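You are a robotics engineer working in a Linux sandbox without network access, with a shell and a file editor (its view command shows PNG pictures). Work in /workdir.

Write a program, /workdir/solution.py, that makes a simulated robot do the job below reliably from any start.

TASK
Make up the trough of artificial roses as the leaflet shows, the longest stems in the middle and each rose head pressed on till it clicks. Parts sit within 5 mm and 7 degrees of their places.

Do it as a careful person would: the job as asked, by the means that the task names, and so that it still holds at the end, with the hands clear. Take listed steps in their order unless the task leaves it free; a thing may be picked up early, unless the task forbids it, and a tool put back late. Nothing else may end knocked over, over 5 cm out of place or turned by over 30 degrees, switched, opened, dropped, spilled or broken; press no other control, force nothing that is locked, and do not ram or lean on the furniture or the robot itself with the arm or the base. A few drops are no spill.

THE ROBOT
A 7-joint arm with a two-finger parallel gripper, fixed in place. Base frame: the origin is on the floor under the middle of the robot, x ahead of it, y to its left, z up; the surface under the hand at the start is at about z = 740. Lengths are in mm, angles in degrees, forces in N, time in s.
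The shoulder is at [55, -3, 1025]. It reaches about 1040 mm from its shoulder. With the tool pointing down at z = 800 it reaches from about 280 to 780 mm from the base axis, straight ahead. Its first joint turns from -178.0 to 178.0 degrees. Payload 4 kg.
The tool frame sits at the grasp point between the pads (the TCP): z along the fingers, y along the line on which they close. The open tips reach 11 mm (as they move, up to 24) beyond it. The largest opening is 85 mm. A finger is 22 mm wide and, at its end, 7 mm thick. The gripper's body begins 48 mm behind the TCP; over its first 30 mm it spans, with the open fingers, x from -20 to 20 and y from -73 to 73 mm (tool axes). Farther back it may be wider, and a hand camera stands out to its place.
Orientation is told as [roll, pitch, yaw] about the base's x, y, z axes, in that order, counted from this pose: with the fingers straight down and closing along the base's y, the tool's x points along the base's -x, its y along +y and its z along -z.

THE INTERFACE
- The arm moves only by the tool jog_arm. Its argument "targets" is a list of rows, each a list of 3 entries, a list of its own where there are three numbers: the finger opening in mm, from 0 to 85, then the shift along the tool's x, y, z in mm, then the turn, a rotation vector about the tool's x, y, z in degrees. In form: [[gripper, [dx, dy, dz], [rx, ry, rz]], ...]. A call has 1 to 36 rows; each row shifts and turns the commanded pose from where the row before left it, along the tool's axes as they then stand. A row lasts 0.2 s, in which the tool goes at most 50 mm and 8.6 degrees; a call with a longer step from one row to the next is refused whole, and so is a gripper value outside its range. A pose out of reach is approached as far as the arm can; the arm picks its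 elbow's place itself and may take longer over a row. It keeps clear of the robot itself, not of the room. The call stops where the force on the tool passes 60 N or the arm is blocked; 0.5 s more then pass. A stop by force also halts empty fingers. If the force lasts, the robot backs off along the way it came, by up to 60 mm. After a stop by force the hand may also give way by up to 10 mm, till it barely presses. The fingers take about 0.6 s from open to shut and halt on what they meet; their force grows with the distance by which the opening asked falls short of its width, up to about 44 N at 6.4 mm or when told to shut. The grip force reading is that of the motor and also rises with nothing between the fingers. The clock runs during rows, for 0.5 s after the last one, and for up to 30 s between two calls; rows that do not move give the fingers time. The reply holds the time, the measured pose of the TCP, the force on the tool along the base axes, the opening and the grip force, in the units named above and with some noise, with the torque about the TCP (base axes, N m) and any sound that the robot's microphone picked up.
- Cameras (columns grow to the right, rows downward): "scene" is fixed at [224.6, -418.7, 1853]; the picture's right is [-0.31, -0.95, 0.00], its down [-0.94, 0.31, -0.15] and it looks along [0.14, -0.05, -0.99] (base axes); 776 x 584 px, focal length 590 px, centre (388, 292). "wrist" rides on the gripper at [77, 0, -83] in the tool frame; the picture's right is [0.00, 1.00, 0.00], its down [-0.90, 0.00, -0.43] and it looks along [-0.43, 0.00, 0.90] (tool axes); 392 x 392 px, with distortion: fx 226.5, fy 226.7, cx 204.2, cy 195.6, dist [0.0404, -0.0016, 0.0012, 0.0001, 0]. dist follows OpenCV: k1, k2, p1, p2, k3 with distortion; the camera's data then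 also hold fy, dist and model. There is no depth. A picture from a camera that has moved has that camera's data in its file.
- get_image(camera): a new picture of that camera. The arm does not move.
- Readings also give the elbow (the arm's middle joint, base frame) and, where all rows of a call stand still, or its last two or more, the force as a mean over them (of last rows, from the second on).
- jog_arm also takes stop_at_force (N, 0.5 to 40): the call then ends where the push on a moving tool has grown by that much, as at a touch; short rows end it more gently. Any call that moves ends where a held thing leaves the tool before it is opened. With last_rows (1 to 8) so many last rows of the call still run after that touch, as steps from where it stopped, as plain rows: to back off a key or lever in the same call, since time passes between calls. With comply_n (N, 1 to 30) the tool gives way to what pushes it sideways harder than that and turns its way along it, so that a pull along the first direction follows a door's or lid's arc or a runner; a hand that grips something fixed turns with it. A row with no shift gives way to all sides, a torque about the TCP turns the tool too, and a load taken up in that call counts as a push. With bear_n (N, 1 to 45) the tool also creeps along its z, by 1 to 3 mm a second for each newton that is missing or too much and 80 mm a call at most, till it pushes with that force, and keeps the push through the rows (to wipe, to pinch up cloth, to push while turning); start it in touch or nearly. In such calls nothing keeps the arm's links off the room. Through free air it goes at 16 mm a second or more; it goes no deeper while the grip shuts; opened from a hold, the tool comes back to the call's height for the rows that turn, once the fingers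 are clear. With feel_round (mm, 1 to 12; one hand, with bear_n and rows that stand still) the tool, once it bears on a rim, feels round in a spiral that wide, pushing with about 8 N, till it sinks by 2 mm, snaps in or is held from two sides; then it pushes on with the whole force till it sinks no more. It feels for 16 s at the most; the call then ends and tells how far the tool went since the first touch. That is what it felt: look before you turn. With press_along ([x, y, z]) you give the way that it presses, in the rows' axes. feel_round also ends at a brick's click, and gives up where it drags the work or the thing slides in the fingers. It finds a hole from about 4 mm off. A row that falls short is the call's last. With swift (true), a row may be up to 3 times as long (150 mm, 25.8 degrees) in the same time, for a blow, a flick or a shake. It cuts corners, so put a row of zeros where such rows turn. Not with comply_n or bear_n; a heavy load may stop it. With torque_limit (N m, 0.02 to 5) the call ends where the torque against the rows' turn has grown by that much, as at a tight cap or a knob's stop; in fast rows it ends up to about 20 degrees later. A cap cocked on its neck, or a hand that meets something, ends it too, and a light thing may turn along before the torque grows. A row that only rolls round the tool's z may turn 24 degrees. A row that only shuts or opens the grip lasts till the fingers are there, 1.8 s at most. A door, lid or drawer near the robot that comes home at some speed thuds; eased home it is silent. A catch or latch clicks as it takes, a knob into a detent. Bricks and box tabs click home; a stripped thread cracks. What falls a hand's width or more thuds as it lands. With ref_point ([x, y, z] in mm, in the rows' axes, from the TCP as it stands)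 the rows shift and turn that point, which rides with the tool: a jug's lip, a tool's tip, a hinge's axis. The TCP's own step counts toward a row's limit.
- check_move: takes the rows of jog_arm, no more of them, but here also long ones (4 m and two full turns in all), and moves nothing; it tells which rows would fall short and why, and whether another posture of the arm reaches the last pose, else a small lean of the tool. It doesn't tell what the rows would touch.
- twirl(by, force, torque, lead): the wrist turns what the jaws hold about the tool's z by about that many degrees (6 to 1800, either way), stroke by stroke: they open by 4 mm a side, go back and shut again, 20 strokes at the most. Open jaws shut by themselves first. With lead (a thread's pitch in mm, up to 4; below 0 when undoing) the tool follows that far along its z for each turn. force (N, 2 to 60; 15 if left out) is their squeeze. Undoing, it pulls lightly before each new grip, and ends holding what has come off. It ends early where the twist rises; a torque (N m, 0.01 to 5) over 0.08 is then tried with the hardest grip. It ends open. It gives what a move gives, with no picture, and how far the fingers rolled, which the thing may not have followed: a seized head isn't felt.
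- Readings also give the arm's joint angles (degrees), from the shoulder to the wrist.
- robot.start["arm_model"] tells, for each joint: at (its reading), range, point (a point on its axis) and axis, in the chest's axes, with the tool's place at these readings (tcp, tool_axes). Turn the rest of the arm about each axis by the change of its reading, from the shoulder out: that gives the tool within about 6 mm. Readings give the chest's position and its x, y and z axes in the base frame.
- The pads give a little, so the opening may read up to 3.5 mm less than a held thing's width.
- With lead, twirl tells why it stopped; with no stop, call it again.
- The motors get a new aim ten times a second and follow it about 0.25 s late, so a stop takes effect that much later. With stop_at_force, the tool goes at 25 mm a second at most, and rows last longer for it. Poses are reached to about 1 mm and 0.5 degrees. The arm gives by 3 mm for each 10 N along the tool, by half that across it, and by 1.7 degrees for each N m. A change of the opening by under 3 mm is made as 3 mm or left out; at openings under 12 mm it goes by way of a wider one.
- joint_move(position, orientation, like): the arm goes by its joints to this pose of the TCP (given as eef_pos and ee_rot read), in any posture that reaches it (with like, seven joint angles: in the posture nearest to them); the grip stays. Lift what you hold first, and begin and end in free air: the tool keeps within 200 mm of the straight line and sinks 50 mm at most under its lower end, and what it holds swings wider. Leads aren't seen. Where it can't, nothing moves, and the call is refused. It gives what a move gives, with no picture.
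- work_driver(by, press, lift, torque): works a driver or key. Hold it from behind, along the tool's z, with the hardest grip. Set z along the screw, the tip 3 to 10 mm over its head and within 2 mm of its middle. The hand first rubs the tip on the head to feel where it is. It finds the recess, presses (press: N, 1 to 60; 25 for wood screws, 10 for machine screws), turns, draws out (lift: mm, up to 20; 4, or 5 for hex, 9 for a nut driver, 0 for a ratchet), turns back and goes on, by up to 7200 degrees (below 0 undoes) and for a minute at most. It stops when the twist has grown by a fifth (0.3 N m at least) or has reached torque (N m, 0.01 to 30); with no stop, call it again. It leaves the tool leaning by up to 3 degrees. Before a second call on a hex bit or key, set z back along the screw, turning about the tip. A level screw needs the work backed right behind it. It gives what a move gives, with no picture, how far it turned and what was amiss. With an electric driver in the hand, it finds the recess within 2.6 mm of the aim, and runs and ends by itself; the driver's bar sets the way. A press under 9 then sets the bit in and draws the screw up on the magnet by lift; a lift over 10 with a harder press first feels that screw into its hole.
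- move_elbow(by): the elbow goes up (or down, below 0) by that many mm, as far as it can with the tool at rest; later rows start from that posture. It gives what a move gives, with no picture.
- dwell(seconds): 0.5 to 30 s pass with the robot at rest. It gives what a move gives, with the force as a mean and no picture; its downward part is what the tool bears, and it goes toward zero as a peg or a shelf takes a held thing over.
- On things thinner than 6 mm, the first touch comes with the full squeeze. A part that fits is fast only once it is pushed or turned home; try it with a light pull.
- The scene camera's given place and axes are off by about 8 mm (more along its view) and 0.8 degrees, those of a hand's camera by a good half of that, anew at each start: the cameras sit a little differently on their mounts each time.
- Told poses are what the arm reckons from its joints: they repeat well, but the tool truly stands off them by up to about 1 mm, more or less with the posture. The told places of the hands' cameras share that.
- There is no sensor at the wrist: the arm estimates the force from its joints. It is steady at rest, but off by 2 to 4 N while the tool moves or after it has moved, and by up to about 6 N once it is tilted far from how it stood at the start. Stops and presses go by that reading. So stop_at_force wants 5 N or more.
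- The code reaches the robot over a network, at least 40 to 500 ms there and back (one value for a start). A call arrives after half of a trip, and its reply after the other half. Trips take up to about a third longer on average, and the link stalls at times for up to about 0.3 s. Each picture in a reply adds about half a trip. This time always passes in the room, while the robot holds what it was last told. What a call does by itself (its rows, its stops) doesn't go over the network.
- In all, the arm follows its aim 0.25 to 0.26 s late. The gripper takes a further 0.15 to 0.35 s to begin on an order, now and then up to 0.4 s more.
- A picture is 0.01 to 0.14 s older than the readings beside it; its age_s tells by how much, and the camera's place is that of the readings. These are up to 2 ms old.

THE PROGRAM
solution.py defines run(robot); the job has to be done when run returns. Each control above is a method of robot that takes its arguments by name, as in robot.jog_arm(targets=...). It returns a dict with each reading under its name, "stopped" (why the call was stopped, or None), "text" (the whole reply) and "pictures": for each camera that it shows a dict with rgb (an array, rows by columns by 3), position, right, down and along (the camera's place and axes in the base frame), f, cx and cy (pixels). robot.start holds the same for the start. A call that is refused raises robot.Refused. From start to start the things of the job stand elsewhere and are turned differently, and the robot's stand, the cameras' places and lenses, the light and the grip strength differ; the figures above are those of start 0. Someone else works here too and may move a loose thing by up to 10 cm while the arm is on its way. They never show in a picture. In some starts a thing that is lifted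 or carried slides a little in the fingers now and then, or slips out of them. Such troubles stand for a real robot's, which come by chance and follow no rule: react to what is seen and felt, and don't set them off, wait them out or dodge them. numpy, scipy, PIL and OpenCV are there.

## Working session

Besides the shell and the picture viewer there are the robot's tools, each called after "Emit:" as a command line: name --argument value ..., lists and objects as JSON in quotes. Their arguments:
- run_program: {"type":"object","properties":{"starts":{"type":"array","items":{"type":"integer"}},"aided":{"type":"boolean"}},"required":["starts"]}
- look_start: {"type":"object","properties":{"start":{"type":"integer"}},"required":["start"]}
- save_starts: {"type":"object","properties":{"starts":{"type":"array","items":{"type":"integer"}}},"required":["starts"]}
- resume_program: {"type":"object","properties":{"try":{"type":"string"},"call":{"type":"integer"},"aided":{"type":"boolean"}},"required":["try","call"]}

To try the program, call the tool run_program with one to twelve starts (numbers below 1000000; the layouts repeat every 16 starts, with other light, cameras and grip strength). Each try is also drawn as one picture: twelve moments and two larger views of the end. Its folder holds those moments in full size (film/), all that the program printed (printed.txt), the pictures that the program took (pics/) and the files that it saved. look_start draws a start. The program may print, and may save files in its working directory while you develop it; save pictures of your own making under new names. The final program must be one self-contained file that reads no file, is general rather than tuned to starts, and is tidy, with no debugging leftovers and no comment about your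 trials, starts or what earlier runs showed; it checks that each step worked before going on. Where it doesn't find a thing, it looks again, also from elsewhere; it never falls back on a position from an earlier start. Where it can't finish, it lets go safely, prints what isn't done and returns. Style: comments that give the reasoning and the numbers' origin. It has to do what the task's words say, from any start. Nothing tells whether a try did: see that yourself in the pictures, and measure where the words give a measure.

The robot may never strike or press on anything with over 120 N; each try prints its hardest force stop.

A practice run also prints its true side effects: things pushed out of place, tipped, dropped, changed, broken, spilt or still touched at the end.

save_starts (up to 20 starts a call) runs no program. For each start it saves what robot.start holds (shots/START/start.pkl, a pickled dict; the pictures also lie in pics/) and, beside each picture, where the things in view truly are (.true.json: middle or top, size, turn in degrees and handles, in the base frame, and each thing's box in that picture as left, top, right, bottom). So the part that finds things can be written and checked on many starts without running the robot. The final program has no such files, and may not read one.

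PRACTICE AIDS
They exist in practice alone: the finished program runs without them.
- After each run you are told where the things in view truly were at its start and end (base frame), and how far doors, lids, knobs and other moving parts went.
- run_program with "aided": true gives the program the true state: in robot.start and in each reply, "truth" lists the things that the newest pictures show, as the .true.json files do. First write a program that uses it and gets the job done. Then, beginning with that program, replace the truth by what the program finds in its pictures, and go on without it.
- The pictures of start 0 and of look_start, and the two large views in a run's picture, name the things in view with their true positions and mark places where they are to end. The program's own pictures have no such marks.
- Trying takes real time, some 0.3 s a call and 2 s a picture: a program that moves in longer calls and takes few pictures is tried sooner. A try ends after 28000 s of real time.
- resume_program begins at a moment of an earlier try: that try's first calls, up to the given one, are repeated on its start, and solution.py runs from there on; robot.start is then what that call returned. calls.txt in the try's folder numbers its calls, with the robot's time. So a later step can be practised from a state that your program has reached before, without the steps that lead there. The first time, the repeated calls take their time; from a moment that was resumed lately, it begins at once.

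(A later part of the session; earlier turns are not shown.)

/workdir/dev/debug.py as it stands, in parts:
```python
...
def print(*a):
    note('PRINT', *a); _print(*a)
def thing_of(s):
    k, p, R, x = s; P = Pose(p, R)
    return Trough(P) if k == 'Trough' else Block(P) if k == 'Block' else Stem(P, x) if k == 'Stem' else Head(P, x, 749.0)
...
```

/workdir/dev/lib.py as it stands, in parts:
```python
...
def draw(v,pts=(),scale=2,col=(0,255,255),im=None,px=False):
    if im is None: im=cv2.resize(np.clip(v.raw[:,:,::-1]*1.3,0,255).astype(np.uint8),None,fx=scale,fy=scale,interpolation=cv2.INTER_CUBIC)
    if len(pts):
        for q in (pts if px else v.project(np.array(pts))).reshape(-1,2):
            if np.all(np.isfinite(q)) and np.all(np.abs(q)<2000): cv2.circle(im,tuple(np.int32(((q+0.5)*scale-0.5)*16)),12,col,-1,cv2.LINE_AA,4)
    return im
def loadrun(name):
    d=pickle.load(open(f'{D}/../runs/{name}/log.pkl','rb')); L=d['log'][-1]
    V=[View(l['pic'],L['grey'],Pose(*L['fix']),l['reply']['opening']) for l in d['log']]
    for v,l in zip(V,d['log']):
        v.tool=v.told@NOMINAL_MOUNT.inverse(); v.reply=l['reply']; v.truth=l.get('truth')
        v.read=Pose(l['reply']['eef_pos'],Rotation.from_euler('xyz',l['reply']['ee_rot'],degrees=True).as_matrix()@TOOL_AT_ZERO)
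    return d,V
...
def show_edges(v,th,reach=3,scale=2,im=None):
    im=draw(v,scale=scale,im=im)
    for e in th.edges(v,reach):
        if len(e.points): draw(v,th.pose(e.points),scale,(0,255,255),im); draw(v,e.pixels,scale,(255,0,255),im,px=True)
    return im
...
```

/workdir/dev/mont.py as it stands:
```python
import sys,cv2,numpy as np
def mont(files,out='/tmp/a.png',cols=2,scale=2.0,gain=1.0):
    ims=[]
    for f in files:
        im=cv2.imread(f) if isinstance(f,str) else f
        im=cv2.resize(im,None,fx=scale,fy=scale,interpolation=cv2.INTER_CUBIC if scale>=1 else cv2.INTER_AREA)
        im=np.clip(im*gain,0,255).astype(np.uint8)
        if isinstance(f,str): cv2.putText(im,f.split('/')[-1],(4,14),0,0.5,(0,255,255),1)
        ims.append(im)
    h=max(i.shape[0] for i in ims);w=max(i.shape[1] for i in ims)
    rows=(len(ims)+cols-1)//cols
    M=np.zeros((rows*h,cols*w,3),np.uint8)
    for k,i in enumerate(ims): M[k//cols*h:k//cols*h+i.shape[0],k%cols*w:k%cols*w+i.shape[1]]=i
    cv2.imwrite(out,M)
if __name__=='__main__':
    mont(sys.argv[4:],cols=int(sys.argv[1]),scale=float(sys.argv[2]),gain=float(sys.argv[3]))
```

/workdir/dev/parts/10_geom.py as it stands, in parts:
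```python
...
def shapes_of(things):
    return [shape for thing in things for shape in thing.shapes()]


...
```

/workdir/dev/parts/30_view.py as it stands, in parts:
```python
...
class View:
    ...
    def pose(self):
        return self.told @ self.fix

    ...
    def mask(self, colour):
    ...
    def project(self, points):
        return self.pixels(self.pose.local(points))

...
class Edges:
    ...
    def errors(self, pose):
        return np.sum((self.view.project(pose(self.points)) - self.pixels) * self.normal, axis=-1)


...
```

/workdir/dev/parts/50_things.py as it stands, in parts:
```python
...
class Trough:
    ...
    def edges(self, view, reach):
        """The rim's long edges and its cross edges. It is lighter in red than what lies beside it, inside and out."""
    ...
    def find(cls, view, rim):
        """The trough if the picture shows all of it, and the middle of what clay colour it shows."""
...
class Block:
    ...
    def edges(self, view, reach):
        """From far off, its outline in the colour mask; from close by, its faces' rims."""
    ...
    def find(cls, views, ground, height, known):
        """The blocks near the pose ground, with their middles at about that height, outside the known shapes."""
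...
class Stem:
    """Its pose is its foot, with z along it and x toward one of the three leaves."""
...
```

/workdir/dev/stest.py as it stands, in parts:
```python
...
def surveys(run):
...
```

```bash
cd /workdir; cat dev/lib.py; cat dev/stest.py; sed -n '/^class Stem/,/^class Head/p' dev/parts/50_things.py
```

```text
import glob,pickle,sys,os
D=os.path.dirname(os.path.abspath(__file__))
for f in sorted(glob.glob(D+'/parts/*.py')): exec(compile(open(f).read(),f,'exec'),globals())
sys.path.insert(0,D)
from mont import mont
def load(s):
    d=pickle.load(open(f'{D}/../data/s{s}.pkl','rb'))
    grey=np.median([table_grey(L['pic']['rgb']) for L in d['log'][:7]],0)
    V=[View(L['pic'],grey,opening=L['reply']['opening']) for L in d['log']]
    for v,L in zip(V,d['log']):
        v.tool=Pose(L['reply']['eef_pos'],Rotation.from_euler('xyz',L['reply']['ee_rot'],degrees=True).as_matrix()@TOOL_AT_ZERO)
    return d,V,Pose(*d['K'])
def draw(v,pts=(),scale=2,col=(0,255,255),im=None,px=False):
    if im is None: im=cv2.resize(np.clip(v.raw[:,:,::-1]*1.3,0,255).astype(np.uint8),None,fx=scale,fy=scale,interpolation=cv2.INTER_CUBIC)
    if len(pts):
        for q in (pts if px else v.project(np.array(pts))).reshape(-1,2):
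            if np.all(np.isfinite(q)) and np.all(np.abs(q)<2000): cv2.circle(im,tuple(np.int32(((q+0.5)*scale-0.5)*16)),12,col,-1,cv2.LINE_AA,4)
    return im
def loadrun(name):
    d=pickle.load(open(f'{D}/../runs/{name}/log.pkl','rb')); L=d['log'][-1]
    V=[View(l['pic'],L['grey'],Pose(*L['fix']),l['reply']['opening']) for l in d['log']]
    for v,l in zip(V,d['log']):
        v.tool=v.told@NOMINAL_MOUNT.inverse(); v.reply=l['reply']; v.truth=l.get('truth')
        v.read=Pose(l['reply']['eef_pos'],Rotation.from_euler('xyz',l['reply']['ee_rot'],degrees=True).as_matrix()@TOOL_AT_ZERO)
    return d,V
def truths(d,word): return [t for t in d['start']['truth'] if word in t['name']]
def centre(th):
    if isinstance(th,Stem): return th.pose((0,0,th.length/2))
    if isinstance(th,Block): return th.pose.p
    return th.pose((0,0,22))
def compare(things,T):
    out=[]
    for th in things:
        t=min(T,key=lambda t:norm(centre(th)-t['centre']))
        out.append(f"{th.name[:4]}{'' if t['name']==th.name else '!!'+t['name']} d{norm(centre(th)-t['centre']):.1f} t{angle(th.pose.z,UP):.0f}/{t['tilt']:.0f} q{getattr(th,'q',0):.2f} s{np.round(getattr(th,'s',0),2 if isinstance(th,Block) else 0)}")
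    return f'{len(things)}/{len(T)} '+' | '.join(out)
def thing_of(s):
    k,p,R,x=s; P=Pose(p,R)
    return Trough(P) if k=='Trough' else Block(P) if k=='Block' else Stem(P,x) if k=='Stem' else Head(P,x,749.0)
def topmap(K,sets,size=(700,500),scale=1):
    im=np.zeros((size[1]*2*scale//1,size[0]*2*scale//1,3),np.uint8)
    for pts,col in sets:
        for q in K.local(pts): cv2.circle(im,(int((q[0]+size[0])*scale),int((size[1]-q[1])*scale)),1,col,-1)
    return im
def show_edges(v,th,reach=3,scale=2,im=None):
    im=draw(v,scale=scale,im=im)
    for e in th.edges(v,reach):
        if len(e.points): draw(v,th.pose(e.points),scale,(0,255,255),im); draw(v,e.pixels,scale,(255,0,255),im,px=True)
    return im
def loadjob(name,call=None):
    d,V=loadrun(name); S=d['saves'][call if call is not None else max(d['saves'])]
    class R: start=d['start']
    job=Job(R); sc=job.scene
    job.eye.fix,job.eye.grey=Pose(*S['fix']),S['grey']; job.arm.mount=NOMINAL_MOUNT@job.eye.fix
    sc.table,sc.trough,sc.loose,sc.known=S['table'],thing_of(S['trough'][0]),[thing_of(x) for x in S['loose']],True
    sc.blocks,sc.stems,sc.heads=[{k:thing_of(v) for k,v in q.items()} for q in S['placed']]
    sc.clutter,sc.berth=[Cloud(S['clutter'],4)],[Cloud(S['berth'],20)]
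    sc.fixed=[Slab(sc.table)]+[Box(Pose(p,R),2*h) for p,R,h in S['fixed']]
    sc.board=sc.fixed[1]
    return d,V,job
"""replays Stem.find on the first survey(s) of runs: stest.py [-v] RUN..."""
import sys,os,re; sys.path.insert(0,'/workdir/dev')
from lib import *
verbose='-v' in sys.argv
def surveys(run):
    d,V=loadrun(run); F=[f for f in d['fits'] if 'survey' in f]
    ends=[int(re.match(r'\[\d+\|p(\d+)',l).group(1)) for l in open(f'runs/{run}/notes.txt') if 'survey table' in l]
    same=lambda i:i+2<len(V) and norm(V[i].pose.turn_to(V[i+1].pose))<1 and norm(V[i].pose.turn_to(V[i+2].pose))<1
    for f,e in zip(F,ends):
        k=next((i for i in range(e-8,0,-1) if same(i) and same(i+3) and same(i+6) and V[i].pose.p[2]>1180),None)
        if k is None: continue
        rest=list(itertools.takewhile(lambda i:not same(i),range(k+9,e+1)))
        yield d,V,f,[k-1,k,k+3,k+6],rest
_along=Stem.along.__func__; _ref=Stem.refine; LOGQ=[]
def along(cls,*a):
    s,sc=_along(cls,*a); s.s=sc; return s,sc
def ref(self,views,reaches):
    self.q=_ref(self,views,reaches)
    if reaches[-1]==2: LOGQ.append(self)
    return self.q
Stem.along=classmethod(along); Stem.refine=ref
if __name__=='__main__':
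  for run in [a for a in sys.argv[1:] if a[0]!='-']:
    for n,(d,V,f,over,rest) in enumerate(surveys(run)):
        if n>=2 or len(rest)<4: continue
        S=[thing_of(s) for s in f['survey']]; tr=S[0]; table=tr.pose.p[2]-55
        hf=lambda p:table+(33 if np.all(np.abs(tr.pose.local(p)[:2])<(162,35)) else 13)
        solids=shapes_of([s for s in S if isinstance(s,(Trough,Block))])
        T=list({tuple(t['centre']):t for i in over+rest for t in V[i].truth or [] if 'stem' in t['name']}.values())
        known=[s for s in S if isinstance(s,Stem) and hf(s.pose.p)>table+20 and s.pose.z[2]>.9]
        LOGQ.clear()
        found,pts=Stem.find([V[i] for i in over[2:]+rest[:4]],table,hf,solids,known,np.random.default_rng(0))
        def good(s): 
            t=min(T,key=lambda t:norm(centre(s)-t['centre'])); return t['name']==s.name and norm(centre(s)-t['centre'])<9
        print(run,n,'found',len(found)+len(known),'ok',' '.join('%.2f/%.2f'%(s.s/s.length,s.q) for s in found if good(s)),'| WRONG',' '.join('%.2f/%.2f'%(s.s/s.length,s.q) for s in found if not good(s)),
              '| rej',' '.join('%s%.2f/%.2f'%('*'*int(good(s)),s.s/s.length,s.q) for s in LOGQ if s not in found and (good(s) or s.s>.3*s.length)),flush=True)
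class Stem:
    """Its pose is its foot, with z along it and x toward one of the three leaves."""

    NAMES = {125: "short stem", 155: "medium stem", 185: "long stem"}
    RADIUS, PIN = 3.5, 10                       # the pin on top is 10 long and 4.4 thick
    WIDTH, OPENINGS = 7, (34, 22)
    BLUR, PIVOTS = 1, (0,)
    LOOK = (270, (35, 48, 60))

    def __init__(self, pose, length):
        self.pose, self.length, self.screens = pose, length, []
        self.name, self.planted = self.NAMES[length], False

    @property
    def top(self):
        return self.pose((0, 0, self.length))

    @staticmethod
    def rib(radius, spin):
        """A point on a leaf's middle rib: they leave the shaft 52 above the foot and end 23 out."""
        return radius * heading(spin) + (50 + 1.52 * radius) * UP

    def shapes(self):
        leaves = [Rod(self.pose(self.rib(8, a)), self.pose(self.rib(19, a)), 7) for a in (0, 120, 240)]
        return [Rod(self.pose((0, 0, self.RADIUS)), self.top - 2 * self.pose.z, self.RADIUS)] + leaves

    def balls(self):
        shaft = [(0, 0, z, self.RADIUS) for z in np.arange(self.RADIUS, self.length - 2, 7)]
        return np.array(shaft + [(*self.rib(r, a), 7) for r in (8, 13, 18) for a in (0, 120, 240)])

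    def edges(self, view, reach):
        """Both sides of the bare shaft, and its two ends, where no other green lies behind them."""
        sight = unit(self.pose.local(view.pose.p) - self.length / 2 * UP)
        side = unit(np.cross(sight, UP))
        ahead = np.cross(side, sight)
        shoulder = self.length - self.PIN
        sizes = [(z, self.RADIUS) for z in np.r_[5:49:4, 90:shoulder - 1:4]]
        if self.planted:                        # then only its upper end shows, but from close by
            sizes = [(z, self.RADIUS) for z in range(86, shoulder, 2)] + [(shoulder + z, 2.2) for z in range(3, 9)]
        rows = [[z * UP + s * radius * side, UP, s * side] for z, radius in sizes for s in (-1, 1)]
        rows += [[2.7 * (UP - ahead), side, -ahead], [(self.length - 2.4) * UP + 2 * ahead, side, ahead]] * 3
        outline = np.moveaxis(np.array(rows), 1, 0)
        points = self.pose(outline[0])
        here, normal = view.normals(points, outline[1] @ self.pose.R.T, outline[2] @ self.pose.R.T)
        bare = ~view.at(view.mask("green"), here + (reach + 2) * normal, True)
        bare &= ~hidden(points, view.pose.p, view.screens + self.screens + self.shapes()[1:])
        return [Edges(view, self.pose, view.greenness, outline[:, bare], reach, 0.006)]

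    @classmethod
    def along(cls, witnesses, line, hole_floor):
        """The stem that best explains the pictures along the z of the pose line, and its score in mm.

        The shaft counts by its length where it is seen, and against where it is not. The leaves
        tell which end is the foot. An upright stem has its foot hidden, at hole_floor(place).
        """
        heights, spins = np.arange(-240, 241, 2.0), np.arange(0, 120, 8)
        blade = np.array([cls.rib(r, 0) + w * half * EY for r, half in ((6, 6), (10, 9), (14, 9), (18, 6), (22, 1))
                          for w in (-1, 0, 1)])
        blades = np.array([np.vstack([blade @ turn(UP, spin + a).T for a in (0, 120, 240)]) for spin in spins])
        places = line(heights[:, None] * UP)
        shaft = np.r_[0, np.cumsum(2 * witnesses.presence(places) - 0.2)]
        guesses = []
        for way, length in itertools.product((1, -1), cls.NAMES):
            scores = way * (shaft[np.clip(np.arange(len(heights)) + way * (length // 2), 0, len(heights))] - shaft[:-1])
            if abs(line.z[2]) > 0.9:
                scores -= 500 * ((way * line.z[2] < 0) | (np.abs(places[:, 2] - hole_floor(line.p)) > 2))
            guesses += [(scores[k], line.nudged((0, 0, heights[k], 90 - 90 * way, 0, 0)), length)
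                        for k in np.argsort(-scores)[:12]]
        best = (None, -np.inf)
        for score, pose, length in guesses:
            if score > max(guess[0] for guess in guesses) - 40:
                leaves = 80 * witnesses.support(pose(blades)).mean(axis=1) - 40
                if score + leaves.max() > best[1]:
                    best = (cls(pose @ Pose(R=turn(UP, spins[leaves.argmax()])), length), score + leaves.max())
        if abs(line.z[2]) > 0.9:
            best[0].pose.p[2] = hole_floor(line.p)
        return best

    def landmarks(self):
        return self.pose([(0, 0, z) for z in (40, 100, self.length - 5)])

    def tips(self):
        return self.pose([(x, y, 0) for x, y in ((-6, 0), (6, 0), (0, -6), (0, 6))])

    def grips(self):
        """Grips on the bare shaft over the leaves, and their costs."""
        if self.pose.z[2] > 0.9:
            # A slight lean lets the camera see the foot past the leaves.
            return [(grip_at((0, 0, self.length - 14), spin, lean), abs(lean - 15))
                    for spin in range(0, 360, 15) for lean in (0, 15, 30)]
        # A lying stem is met halfway: the tool leans as much now as it will when the stem stands.
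        grips = [(grip, cost + 0.6 * abs(angle(grip.z, -UP) - 45))
                 for grip, cost in grips_across(self, np.arange(self.length - 14, 95, -10), (32, 45, 58, 70), (13, 9, 5))]
        # The foot has to show in the picture, which reaches 41 degrees from its middle.
        return [(grip, cost) for grip, cost in grips if angle(-(grip @ NOMINAL_MOUNT).p, (grip @ NOMINAL_MOUNT).z) < 36]

    def holds(self):
        """Grips that do for shifting it: under the leaves too."""
        heights = np.r_[24, 37, np.arange(self.length - 14, 95, -20)]
        return either_way(self, grips_across(self, heights, (55, 72, 90, 108, 125), (13, 9, 5)))

    def lying(self):
        """Its axes when it lies on two leaves and an end: the foot, or for a long stem the heavier top."""
        upper = max((heading(a) for a in (0, 120, 240)), key=lambda leaf: self.pose.R[2] @ leaf)
        z = unit(level(self.pose.z)) + (-0.11 if self.length > 160 else 0.15) * UP
        return axes(z, UP) @ axes(UP, upper).T

    def refine(self, views, reaches=(6, 4, 3, 2, 2)):
        """Fits it to the pictures; an upright one keeps its height, which its hole gives."""
        return fit(self, views, reaches, (8, 8, 0.3 if self.pose.z[2] > 0.9 else 8, 6, 6, 0.001))

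    def refine_lean(self, views, hole):
        """Fits one that stands in the hole with that bottom.

        A slight jolt swings it by its 2 degrees of play, so every lean is tried first: at the right
        one, the shaft is greener than what lies beside it.
        """
        pivot = Pose(hole + Block.HOLE_DEPTH / 2 * UP)
        ways = unit(grid(*[np.radians(np.arange(-2.75, 2.8, 0.25))] * 2, [1]).reshape(-1, 3))
        heights = np.arange(90, self.length - 2, 2)[:, None]
        radii = np.where(heights < self.length - self.PIN, self.RADIUS, 2.2)
        shafts, scores = pivot.p + ways[:, None] * (heights - Block.HOLE_DEPTH / 2), 0
        for view in views:
            sides = np.multiply.outer((-1, 1), unit(np.cross(hole - view.pose.p, UP)))[:, None, None]
            seen = ~hidden(hole + heights * UP, view.pose.p, view.screens + self.screens)
            inner, outer = (view.at(view.greenness, view.project(shafts + sides * (radii + by))) for by in (-1.3, 1.3))
            scores += (np.clip(inner - outer, -0.05, 0.05) * seen).sum(axis=(0, 2))
        way = ways[scores.argmax()]
        self.pose, self.planted = Pose(pivot.p - Block.HOLE_DEPTH / 2 * way, axes(way, self.pose.x)), True
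        fit(self, views, (3, 3, 2, 2), (1, 1, 0.3, 1.5, 1.5, 0.001), pivot)
        return agreement_from_two_sides(self, views, 18)

    @staticmethod
    def traces(witnesses, table, solids):
        """Points outside the solids at which the pictures agree on a stem's green."""
        points = []
        for view in witnesses.views:
            rays = view.rays(np.argwhere(view.mask("stem"))[::2, ::-1])
            tried = (view.pose.p + rays[:, None] * np.arange(90, 750, 2.5)[:, None]).reshape(-1, 3)
            tried = tried[(tried[:, 2] > table - 5) & (tried[:, 2] < table + 240)]
            points.append(tried[witnesses.presence(tried) > 0])
        points = 2.0 * np.unique(np.rint(np.vstack(points) / 2), axis=0)
        return points[distance(solids, points) > 5]

    @classmethod
    def find(cls, views, table, hole_floor, solids, known, rng):
        """The stems other than the known ones, and green points left over; solids are the other things."""
        witnesses = Witnesses(views, "stem", table + 55)
        points = cls.traces(witnesses, table, solids)
        stems, misses = list(known), 0
        while misses < 8:
            for stem in stems:
                witnesses.explain(stem.pose(stem.balls()[:, :3]), 1.3 * stem.balls()[:, 3])
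            points = points[witnesses.presence(points, 3) > 0]
            if len(points) < 20:
                break
            line = first = longest_line(points, rng)
            for reaches in ((5, 4, 3), (4, 3), (3, 2)):
                stem, score = cls.along(witnesses, line, hole_floor)
                stem.screens = solids + shapes_of(stems) + [Slab(stem.pose.p[2] + 24)] * int(stem.pose.z[2] > 0.9)
                agreed = stem.refine(views, reaches)
                line = stem.pose.nudged((0, 0, stem.length / 2, 0, 0, 0))
            if score > 0.4 * stem.length and agreed > 0.66:
                stems.append(stem)
            else:
                misses += 1
                points = points[Rod(first((0, 0, -90)), first((0, 0, 90)), 3).distance(points) > 0]
        return stems[len(known):], points


def longest_line(points, rng):
    """A pose whose z runs through the points for as long as can be, with its origin amid them."""
    best = (0, Pose(points[0]))
    sample = points[rng.permutation(len(points))[:2500]]
    for a in sample[rng.integers(len(sample), size=60)]:
        near = sample[norm(sample - a) < 190] - a
        ends = near[norm(near) > 45]
        if len(ends) == 0:
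            continue
        ways = unit(ends[rng.integers(len(ends), size=40)])
        along = ways @ near.T
        on_line = np.sum(near ** 2, axis=1) - along ** 2 < 3 ** 2
        filled = np.zeros((len(ways), 80), bool)
        filled[np.nonzero(on_line)[0], np.int32(along[on_line] / 5 + 40)] = True
        # The best unbroken stretch: a gap takes twice its length off.
        total = np.cumsum(np.where(filled, 1, -2), axis=1)
        stretch = (total - np.minimum.accumulate(total, axis=1)).max(axis=1)
        k = stretch.argmax()
        if stretch[k] > best[0]:
            best = (stretch[k], Pose(a + np.median(along[k, on_line[k]]) * ways[k], axes(ways[k], UP)))
    line, reach = best[1], 2.5 * best[0] + 20
    # That line may cut through leaves at a slant: draw it to the middles of slices, the slimmest above all.
    for radius in (12, 12, 10, 10, 8, 8):
        local = line.local(points)
        local = local[(norm(local[:, :2]) < radius) & (np.abs(local[:, 2]) < reach)]
        slices = np.unique(np.rint(local[:, 2] / 6), return_inverse=True)[1]
        if slices.max(initial=0) > 5:
            slope, offset = np.polyfit(local[:, 2], local[:, :2], 1, w=1 / np.bincount(slices)[slices].clip(60))
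            line = line @ Pose((*offset, 0), axes((*slope, 1), EX))
    return line


class Head:
```

```bash
cd /workdir; cat dev/parts/30_view.py | sed -n 1,130p
```

```text
# ---------------------------------------------------------------------------------------------
# Pictures
# ---------------------------------------------------------------------------------------------
# Hue range, least and most saturation of each material, once the table top is balanced to grey.
COLOURS = {
    "pink": (-40, -8, 0.28, 1), "clay": (3, 20, 0.40, 1), "wood": (22, 42, 0.16, 0.55),
    "yellow": (35, 52, 0.50, 1), "olive": (76, 107, 0.28, 1), "leaf": (112, 155, 0.20, 1),
    "green": (62, 160, 0.18, 1), "any": (-60, 160, 0.14, 1),
}


def grown(mask, pixels):
    return cv2.dilate(np.uint8(mask), cv2.getStructuringElement(cv2.MORPH_ELLIPSE, (2 * pixels + 1,) * 2)) > 0


def camera_pose(picture):
    R = np.column_stack([picture["right"], picture["down"], picture["along"]])
    return Pose(picture["position"], Rotation.from_matrix(R).as_matrix())


def table_grey(rgb):
    """The colour of the table top: that of the brighter of the nearly colourless pixels."""
    smooth = cv2.GaussianBlur(rgb.astype(np.float32), (0, 0), 1)
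    high, low = smooth.max(axis=2), smooth.min(axis=2)
    plain = high - low < 0.3 * high
    return np.median(smooth[plain & (high >= np.percentile(high[plain], 80))], axis=0)


class View:
    """A picture with its camera. fix is the true camera's pose within the told one."""

    def __init__(self, picture, grey=None, fix=Pose(), opening=None):
        self.told, self.fix, self.opening = camera_pose(picture), fix, opening
        self.focal = np.array([picture["f"], picture.get("fy", picture["f"])])
        self.centre = np.array([picture["cx"], picture["cy"]])
        self.dist = np.array(picture.get("dist", np.zeros(5)), float)
        self.raw = picture["rgb"]
        self.screens = []                       # the shape of what the hand held
        self.size = np.array(self.raw.shape[1::-1])
        self.balance(table_grey(self.raw) if grey is None else grey)

    def balance(self, grey):
        self.rgb = cv2.GaussianBlur((self.raw / grey).astype(np.float32), (0, 0), 0.7)
        self.masks = {}

    @property
    def pose(self):
        return self.told @ self.fix

    @property
    def greenness(self):
        """About 0 on grey and on wood, 0.12 on a stem. It is linear, so blur does not shift its edges."""
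        return self.rgb @ np.float32([-0.5, 1, -0.5])

    def mask(self, colour):
        if colour in self.masks:
            return self.masks[colour]
        if colour == "moss":                    # a stem in front of wood looks olive too, but is narrow
            found = ndimage.binary_opening(self.mask("olive"), np.ones((9, 9)))
            found = grown(found, 3) & self.mask("green")
        elif colour == "stem":
            beside = grown(self.mask("moss"), 2) & grown(~self.mask("green"), 3)
            found = self.mask("green") & ~beside & (self.mask("leaf") | ~self.mask("moss"))
        else:
            hue, saturation, value = cv2.split(cv2.cvtColor(self.rgb, cv2.COLOR_RGB2HSV))
            low, high, least, most = COLOURS[colour]
            found = ((hue - low) % 360 <= high - low) & (saturation >= least) & (saturation <= most) & (saturation * value > 0.03)
            if colour in ("green", "any"):      # blurred into the light table, a thin stem is too pale for that
                found |= (self.greenness > 0.05) & ~grown(self.mask("yellow"), 2)
            found &= self.unmasked()
        self.masks[colour] = found
        return found

    def unmasked(self):
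        """The pixels that the gripper does not cover."""
        if "hand" not in self.masks:
            covered = np.zeros(self.raw.shape[:2], np.uint8)
            if self.opening is not None:
                mount = NOMINAL_MOUNT @ self.fix
                for part in gripper_outline(self.opening):
                    hull = cv2.convexHull(np.int32(self.pixels(mount.local(part)) + 0.5))
                    cv2.fillConvexPoly(covered, hull, 1)
            self.masks["hand"] = ~grown(covered, 2)
        return self.masks["hand"]

    def pixels(self, local):
        """Columns and rows of points given in the camera's frame; far off for those behind it."""
        x, y = np.moveaxis(np.clip(local[..., :2] / np.maximum(local[..., 2:], 1e-3), -3, 3), -1, 0)
        k1, k2, p1, p2, _ = self.dist
        r2 = x * x + y * y
        radial = 1 + np.minimum(r2, 3) * (k1 + k2 * np.minimum(r2, 3))
        bent = [x * radial + 2 * p1 * x * y + p2 * (r2 + 2 * x * x), y * radial + 2 * p2 * x * y + p1 * (r2 + 2 * y * y)]
        return np.stack(bent, axis=-1) * self.focal + self.centre

    def project(self, points):
        return self.pixels(self.pose.local(points))

    def rays(self, pixels):
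        matrix = np.array([[self.focal[0], 0, self.centre[0]], [0, self.focal[1], self.centre[1]], [0, 0, 1]])
        flat = cv2.undistortPoints(np.vstack([pixels, self.centre])[:, None], matrix, self.dist)[:-1, 0]
        return unit(np.c_[flat, np.ones(len(flat))] @ self.pose.R.T)

    def on_level(self, pixels, z):
        """Where the pixels' rays meet the height z."""
        rays, eye = self.rays(pixels), self.pose.p
        return eye + rays * ((z - eye[2]) / np.minimum(rays[:, 2], -0.02))[:, None]

    def scale(self, points):
        """Pixels for each mm at these points."""
        return self.focal[0] / np.maximum(self.pose.local(points)[..., 2], 1)

    def at(self, image, pixels, outside=0):
        """The image's values at the nearest pixels."""
        index = np.rint(pixels).astype(int)
        inside = np.all((index >= 2) & (index < self.size - 2), axis=-1)
        index = index * inside[..., None]
        return np.where(inside, image[index[..., 1], index[..., 0]], outside)

    def shows(self, pixels):
        return self.at(self.unmasked(), pixels, False)

    def sample(self, image, pixels):
        return ndimage.map_coordinates(image, [pixels[..., 1], pixels[..., 0]], order=1, mode="nearest")

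    def normals(self, points, along, outward):
        """In the picture: the points, and unit normals of their edges that point outward."""
        here = self.project(points)
        normal = unit(self.project(points + 0.5 * along) - here)[:, ::-1] * [1, -1]
        return here, normal * np.sign(np.sum(normal * (self.project(points + 0.5 * outward) - here), -1))[:, None]
```

```bash
cd /workdir; cat > /tmp/v.py <<'E'
import sys; sys.path.insert(0,'/workdir/dev')
from lib import *
d,V=loadrun('030_start105')
print(d['log'][-1]['grey'])
ims=[]
for i in (7,10,11,12):
    v=V[i]; ims.append(draw(v,scale=1))
for i in (7,10,11,12):
    v=V[i]; m=np.zeros((392,392,3),np.uint8); m[v.mask('green')]=(90,90,90); m[v.mask('moss')]=(0,0,200); m[v.mask('stem')]=(0,255,0); ims.append(m)
cv2.imwrite('/tmp/a.png',np.vstack([np.hstack(ims[:4]),np.hstack(ims[4:])]))
E
python3 /tmp/v.py; python3 dev/stest.py 030_start105; sed -n '/^class Witnesses/,/^def /p' dev/parts/30_view.py
```

```text
[113.386185 124.36717  135.54034 ]
030_start105 0 found 2 ok 0.91/0.70 0.71/0.85 | WRONG  | rej *0.85/0.54 *0.68/0.63 *0.77/0.51 *0.84/0.55 *0.85/0.55 *0.85/0.55 *0.84/0.54 *0.77/0.55
030_start105 1 found 3 ok 0.72/0.89 0.90/0.69 0.74/0.76 | WRONG  | rej *0.86/0.57 *0.83/0.54 *0.85/0.57 *0.83/0.54 *0.85/0.57 *0.83/0.55 *0.83/0.54 *0.84/0.55
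class Witnesses:
    """What several pictures say about where things of one colour are."""

    def __init__(self, views, colour, rim=np.inf):
        # A pixel says 1 on that colour, -1 on grey ground, and 0 on anything else, which may hide it.
        # Wood and clay hide nothing above the trough's rim, so there is a second map for up there.
        # A pixel of slack covers the arm's own error of about 1 mm.
        self.views, self.colour, self.rim, self.maps = views, colour, rim, []
        for view in views:
            others = view.mask("any"), view.mask("green") | view.mask("pink") | view.mask("yellow")
            empty = [-np.int8(~grown(other, 1) & view.unmasked()) for other in others]
            self.maps.append(np.where(grown(view.mask(colour), 1), np.int8(1), empty))

    def verdicts(self, points):
        pixels = (view.project(points) for view in self.views)
        return np.array([np.where(points[..., 2] > self.rim, view.at(high, at), view.at(low, at))
                         for view, at, (low, high) in zip(self.views, pixels, self.maps)])

    def presence(self, points, least=2):
        """1 where enough pictures agree on something, -1 where any shows empty space, else 0."""
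        verdicts = self.verdicts(points)
        return np.where((verdicts < 0).any(axis=0), -1, np.int8(np.sum(verdicts > 0, axis=0) >= least))

    def support(self, points):
        """From -1 to 1: how well the points keep within that colour's exact outlines."""
        total, count = 0, 0
        for view in self.views:
            pixels = view.project(points)
            inside, other = view.at(view.mask(self.colour), pixels), view.at(view.mask("any"), pixels)
            total, count = total + np.where(inside, 1, np.where(other, 0, -1)) * view.shows(pixels), count + view.shows(pixels)
        return total / np.maximum(count, 2)

    def explain(self, centres, radii):
        """What these balls cover no longer speaks for anything else."""
        for view, image in zip(self.views, self.maps):
            covered = np.zeros(image.shape[1:], np.uint8)
            for pixel, radius in zip(view.project(centres), radii * view.scale(centres)):
                cv2.circle(covered, np.int32(pixel + 0.5).tolist(), int(min(radius, 60) + 2.5), 1, -1)
            image[(covered > 0) & (image > 0)] = 0


def best_rectangle(image, size, ring, yaws):
```

View /tmp/a.png

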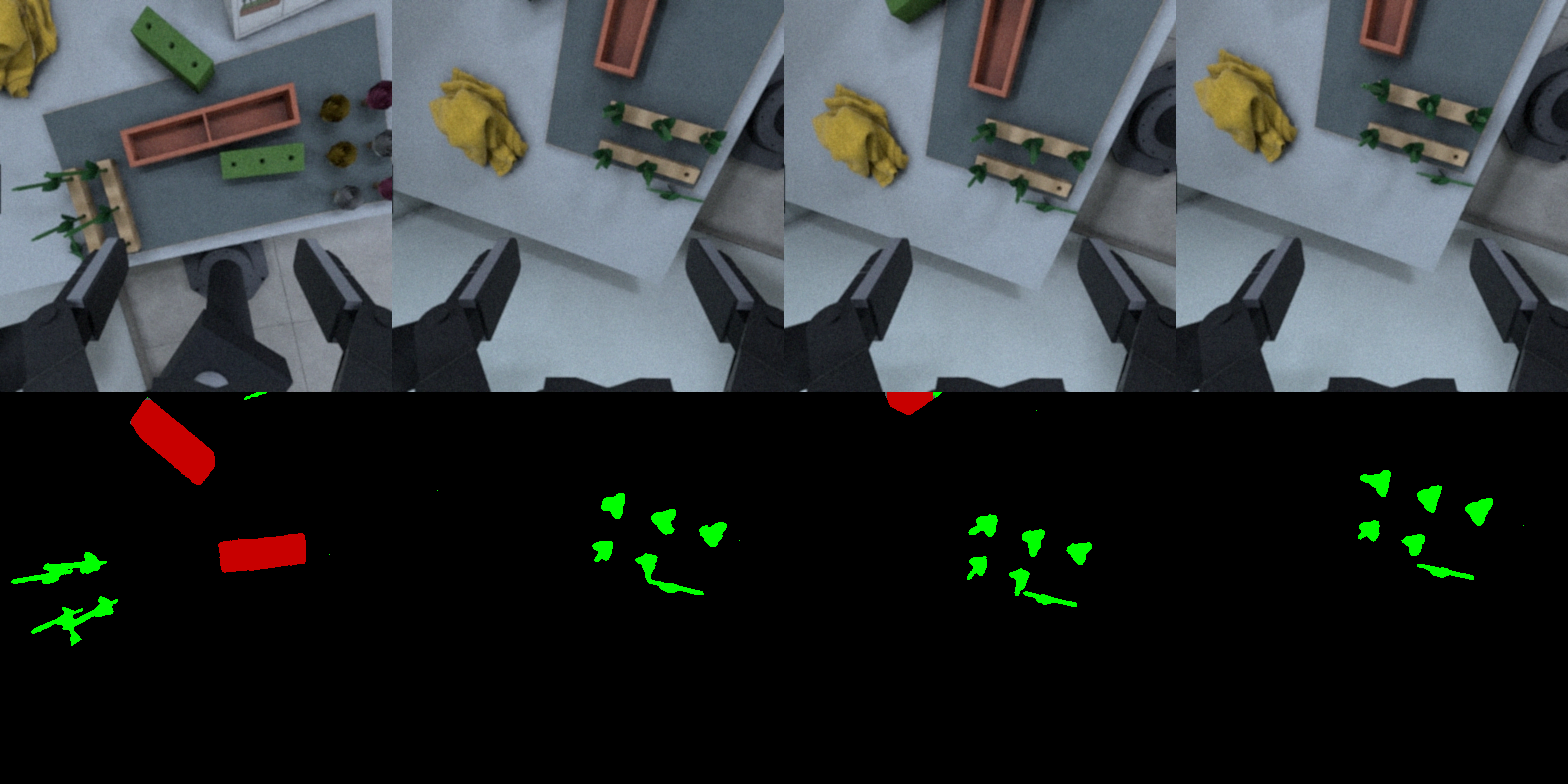

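```bash
cd /workdir; sed -n '/^class Edges/,$p' dev/parts/30_view.py | sed -n 1,100p
```

```text
class Edges:
    """Edge points of a model, matched with the edges in one picture."""

    def __init__(self, view, pose, image, outline, reach, least=0.012):
        points, along, outward = outline
        here, normal = view.normals(pose(points), along @ pose.R.T, outward @ pose.R.T)
        offset = view.steepest_fall(image, here, normal, reach, least)
        found = np.isfinite(offset)
        self.view, self.expected = view, np.count_nonzero(view.shows(here))
        self.points, self.normal = points[found], normal[found]
        self.pixels = here[found] + offset[found, None] * self.normal

    def errors(self, pose):
        return np.sum((self.view.project(pose(self.points)) - self.pixels) * self.normal, axis=-1)


def agreement(edges, pose, bias=0.0):
    """The share of the edge points in view that lie within 0.7 px of an edge in the picture."""
    close = sum(np.count_nonzero(np.abs(e.errors(pose) + bias) < 0.7) for e in edges)
    return close / max(sum(e.expected for e in edges), 8)


def fit(thing, views, reaches, give, pivot=None):
    """Moves a thing so that its outline meets the pictures' edges; gives the agreement.

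    give is along and about the axes of the pose pivot, which is the thing's own if left out.
    Blur makes dark things a little slimmer, which is not to be taken for distance: that is the
    seventh unknown, in px.
    """
    pivot = pivot or thing.pose
    rest, x = pivot.inverse() @ thing.pose, np.zeros(7)
    for reach in reaches:
        edges = [e for view in views for e in thing.edges(view, reach)]
        x = solve(lambda x: np.concatenate([e.errors(pivot.nudged(x) @ rest) for e in edges]) + x[6],
                  x, (*give, thing.BLUR), reach / 4)
        thing.pose = pivot.nudged(x) @ rest
    return agreement(edges, thing.pose, x[6])


def agreement_from_two_sides(thing, views, least):
    """The agreement that pictures from two sides of a round thing both reach, since one gives no depth.

    least is how many edge points each of them should show.
    """
    rated = [(np.count_nonzero(np.abs(e.errors(thing.pose)) < 1.1) / max(e.expected, least),
              np.cross(view.pose.p - thing.pose.p, thing.pose.z)) for view in views for e in thing.edges(view, 2)]
    return max((min(a, b) for (a, one), (b, other) in itertools.combinations(rated, 2) if 20 < angle(one, other) < 160), default=0)


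def grid(*ranges):
    return np.stack(np.meshgrid(*ranges, indexing="ij"), axis=-1).astype(float)


def hidden(points, eye, shapes, reach=150):
    """Which points the shapes within reach of them hide from the eye."""
    sight = points[..., None, :] + unit(eye - points)[..., None, :] * np.arange(5, reach, 7)[:, None]
    return np.any([shape.distance(sight).min(axis=-1) < 1 for shape in shapes + [Slab(0)]], axis=0)


class Witnesses:
    """What several pictures say about where things of one colour are."""

    def __init__(self, views, colour, rim=np.inf):
        # A pixel says 1 on that colour, -1 on grey ground, and 0 on anything else, which may hide it.
        # Wood and clay hide nothing above the trough's rim, so there is a second map for up there.
        # A pixel of slack covers the arm's own error of about 1 mm.
        self.views, self.colour, self.rim, self.maps = views, colour, rim, []
        for view in views:
            others = view.mask("any"), view.mask("green") | view.mask("pink") | view.mask("yellow")
            empty = [-np.int8(~grown(other, 1) & view.unmasked()) for other in others]
            self.maps.append(np.where(grown(view.mask(colour), 1), np.int8(1), empty))

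    def verdicts(self, points):
        pixels = (view.project(points) for view in self.views)
        return np.array([np.where(points[..., 2] > self.rim, view.at(high, at), view.at(low, at))
                         for view, at, (low, high) in zip(self.views, pixels, self.maps)])

    def presence(self, points, least=2):
        """1 where enough pictures agree on something, -1 where any shows empty space, else 0."""
        verdicts = self.verdicts(points)
        return np.where((verdicts < 0).any(axis=0), -1, np.int8(np.sum(verdicts > 0, axis=0) >= least))

    def support(self, points):
        """From -1 to 1: how well the points keep within that colour's exact outlines."""
        total, count = 0, 0
        for view in self.views:
            pixels = view.project(points)
            inside, other = view.at(view.mask(self.colour), pixels), view.at(view.mask("any"), pixels)
            total, count = total + np.where(inside, 1, np.where(other, 0, -1)) * view.shows(pixels), count + view.shows(pixels)
        return total / np.maximum(count, 2)

    def explain(self, centres, radii):
        """What these balls cover no longer speaks for anything else."""
        for view, image in zip(self.views, self.maps):
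            covered = np.zeros(image.shape[1:], np.uint8)
            for pixel, radius in zip(view.project(centres), radii * view.scale(centres)):
                cv2.circle(covered, np.int32(pixel + 0.5).tolist(), int(min(radius, 60) + 2.5), 1, -1)
            image[(covered > 0) & (image > 0)] = 0
```

```bash
cd /workdir; cat > /tmp/v.py <<'E'
import sys; sys.path.insert(0,'/workdir/dev')
import stest
from stest import *
for n,(d,V,f,over,rest) in enumerate(surveys('030_start105')):
    if n: break
    S=[thing_of(s) for s in f['survey']]; tr=S[0]; table=tr.pose.p[2]-55
    hf=lambda p:table+13
    solids=shapes_of([s for s in S if isinstance(s,(Trough,Block))])
    idx=over[2:]+rest[:4]; views=[V[i] for i in idx]
    found,pts=Stem.find(views,table,hf,solids,[],np.random.default_rng(0))
    print(idx, d['log'][-1]['fix'], [np.round(v.pose.p) for v in views])
    for s in LOGQ[:6]:
        print(s.name,s.pose.p.round(),round(s.q,2),[(e.expected,len(e.points),np.round(np.percentile(e.errors(s.pose),(10,50,90)),1).tolist() if len(e.points) else '') for v in views for e in s.edges(v,2)])
    ims=[]
    for v in views:
        im=None
        for s in LOGQ[:6]: im=show_edges(v,s,2,4,im)
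        c=np.clip(v.project(np.array([490,-240,830.]))*4,250,392*4-250).astype(int)
        ims.append(im[c[1]-250:c[1]+250,c[0]-250:c[0]+250])
    cv2.imwrite('/tmp/a.png',np.vstack([np.hstack(ims[:3]),np.hstack(ims[3:])]))
E
python3 /tmp/v.py
```

```text
[7, 10, 13, 14, 15, 16] (array([-1.95248696,  0.99977055,  2.16319182]), array([[ 9.99946352e-01,  3.05951126e-04, -1.03537517e-02],
       [-3.00396721e-04,  9.99999810e-01,  5.38013848e-04],
       [ 1.03539143e-02, -5.34874751e-04,  9.99946254e-01]])) [array([ 329., -485., 1228.]), array([ 463., -331., 1229.]), array([ 358., -362., 1181.]), array([ 549.,    9., 1136.]), array([ 683., -175., 1180.]), array([ 459., -489., 1133.])]
long stem [ 461. -289.  753.] 0.54 [(np.int64(50), 49, [-1.2, -0.2, 0.9]), (np.int64(15), 15, [-0.2, 0.1, 0.6]), (np.int64(33), 33, [-1.5, -0.9, 1.5]), (np.int64(51), 51, [-1.5, -0.1, 1.5]), (np.int64(52), 52, [-0.7, 0.1, 0.6]), (np.int64(52), 51, [-1.0, 0.1, 0.6])]
medium stem [ 568. -300.  754.] 0.63 [(np.int64(28), 28, [-0.8, -0.1, 0.7]), (np.int64(10), 10, [-0.3, 0.4, 0.7]), (np.int64(30), 26, [-0.4, -0.0, 0.9]), (np.int64(39), 39, [-0.7, 0.1, 0.9]), (np.int64(26), 26, [-1.1, 0.8, 1.5]), (np.int64(41), 38, [-1.0, 0.0, 0.6])]
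long stem [ 514. -351.  753.] 0.7 [(np.int64(35), 34, [-0.4, -0.0, 0.6]), (np.int64(10), 6, [-0.6, -0.4, -0.1]), (np.int64(31), 31, [-0.8, 0.2, 1.0]), (np.int64(41), 41, [-0.7, -0.1, 0.3]), (np.int64(50), 49, [-0.3, 0.5, 1.0]), (np.int64(43), 40, [-0.8, 0.2, 1.0])]
short stem [450. -98. 744.] 0.85 [(np.int64(11), 11, [-0.7, -0.2, 0.1]), (np.int64(40), 39, [-0.7, -0.2, -0.0]), (np.int64(37), 34, [-0.7, -0.3, 0.1]), (np.int64(40), 37, [-0.4, -0.1, 0.6]), (np.int64(39), 39, [-0.4, -0.1, 0.1]), (np.int64(23), 23, [-1.4, -0.5, 1.2])]
medium stem [ 514. -236.  753.] 0.51 [(np.int64(35), 34, [-0.7, -0.2, 0.6]), (np.int64(20), 18, [-1.5, -0.8, 0.4]), (np.int64(30), 26, [-0.6, -0.0, 1.0]), (np.int64(37), 30, [-1.5, -0.6, 1.9]), (np.int64(33), 33, [-1.4, -0.3, 0.9]), (np.int64(40), 40, [-0.4, -0.0, 0.6])]
long stem [ 461. -289.  753.] 0.55 [(np.int64(50), 48, [-1.2, -0.2, 0.9]), (np.int64(15), 15, [-0.2, 0.1, 0.6]), (np.int64(31), 31, [-1.4, -1.0, 1.5]), (np.int64(51), 51, [-1.5, -0.1, 1.4]), (np.int64(52), 52, [-0.7, 0.1, 0.6]), (np.int64(52), 51, [-1.0, 0.1, 0.6])]
```

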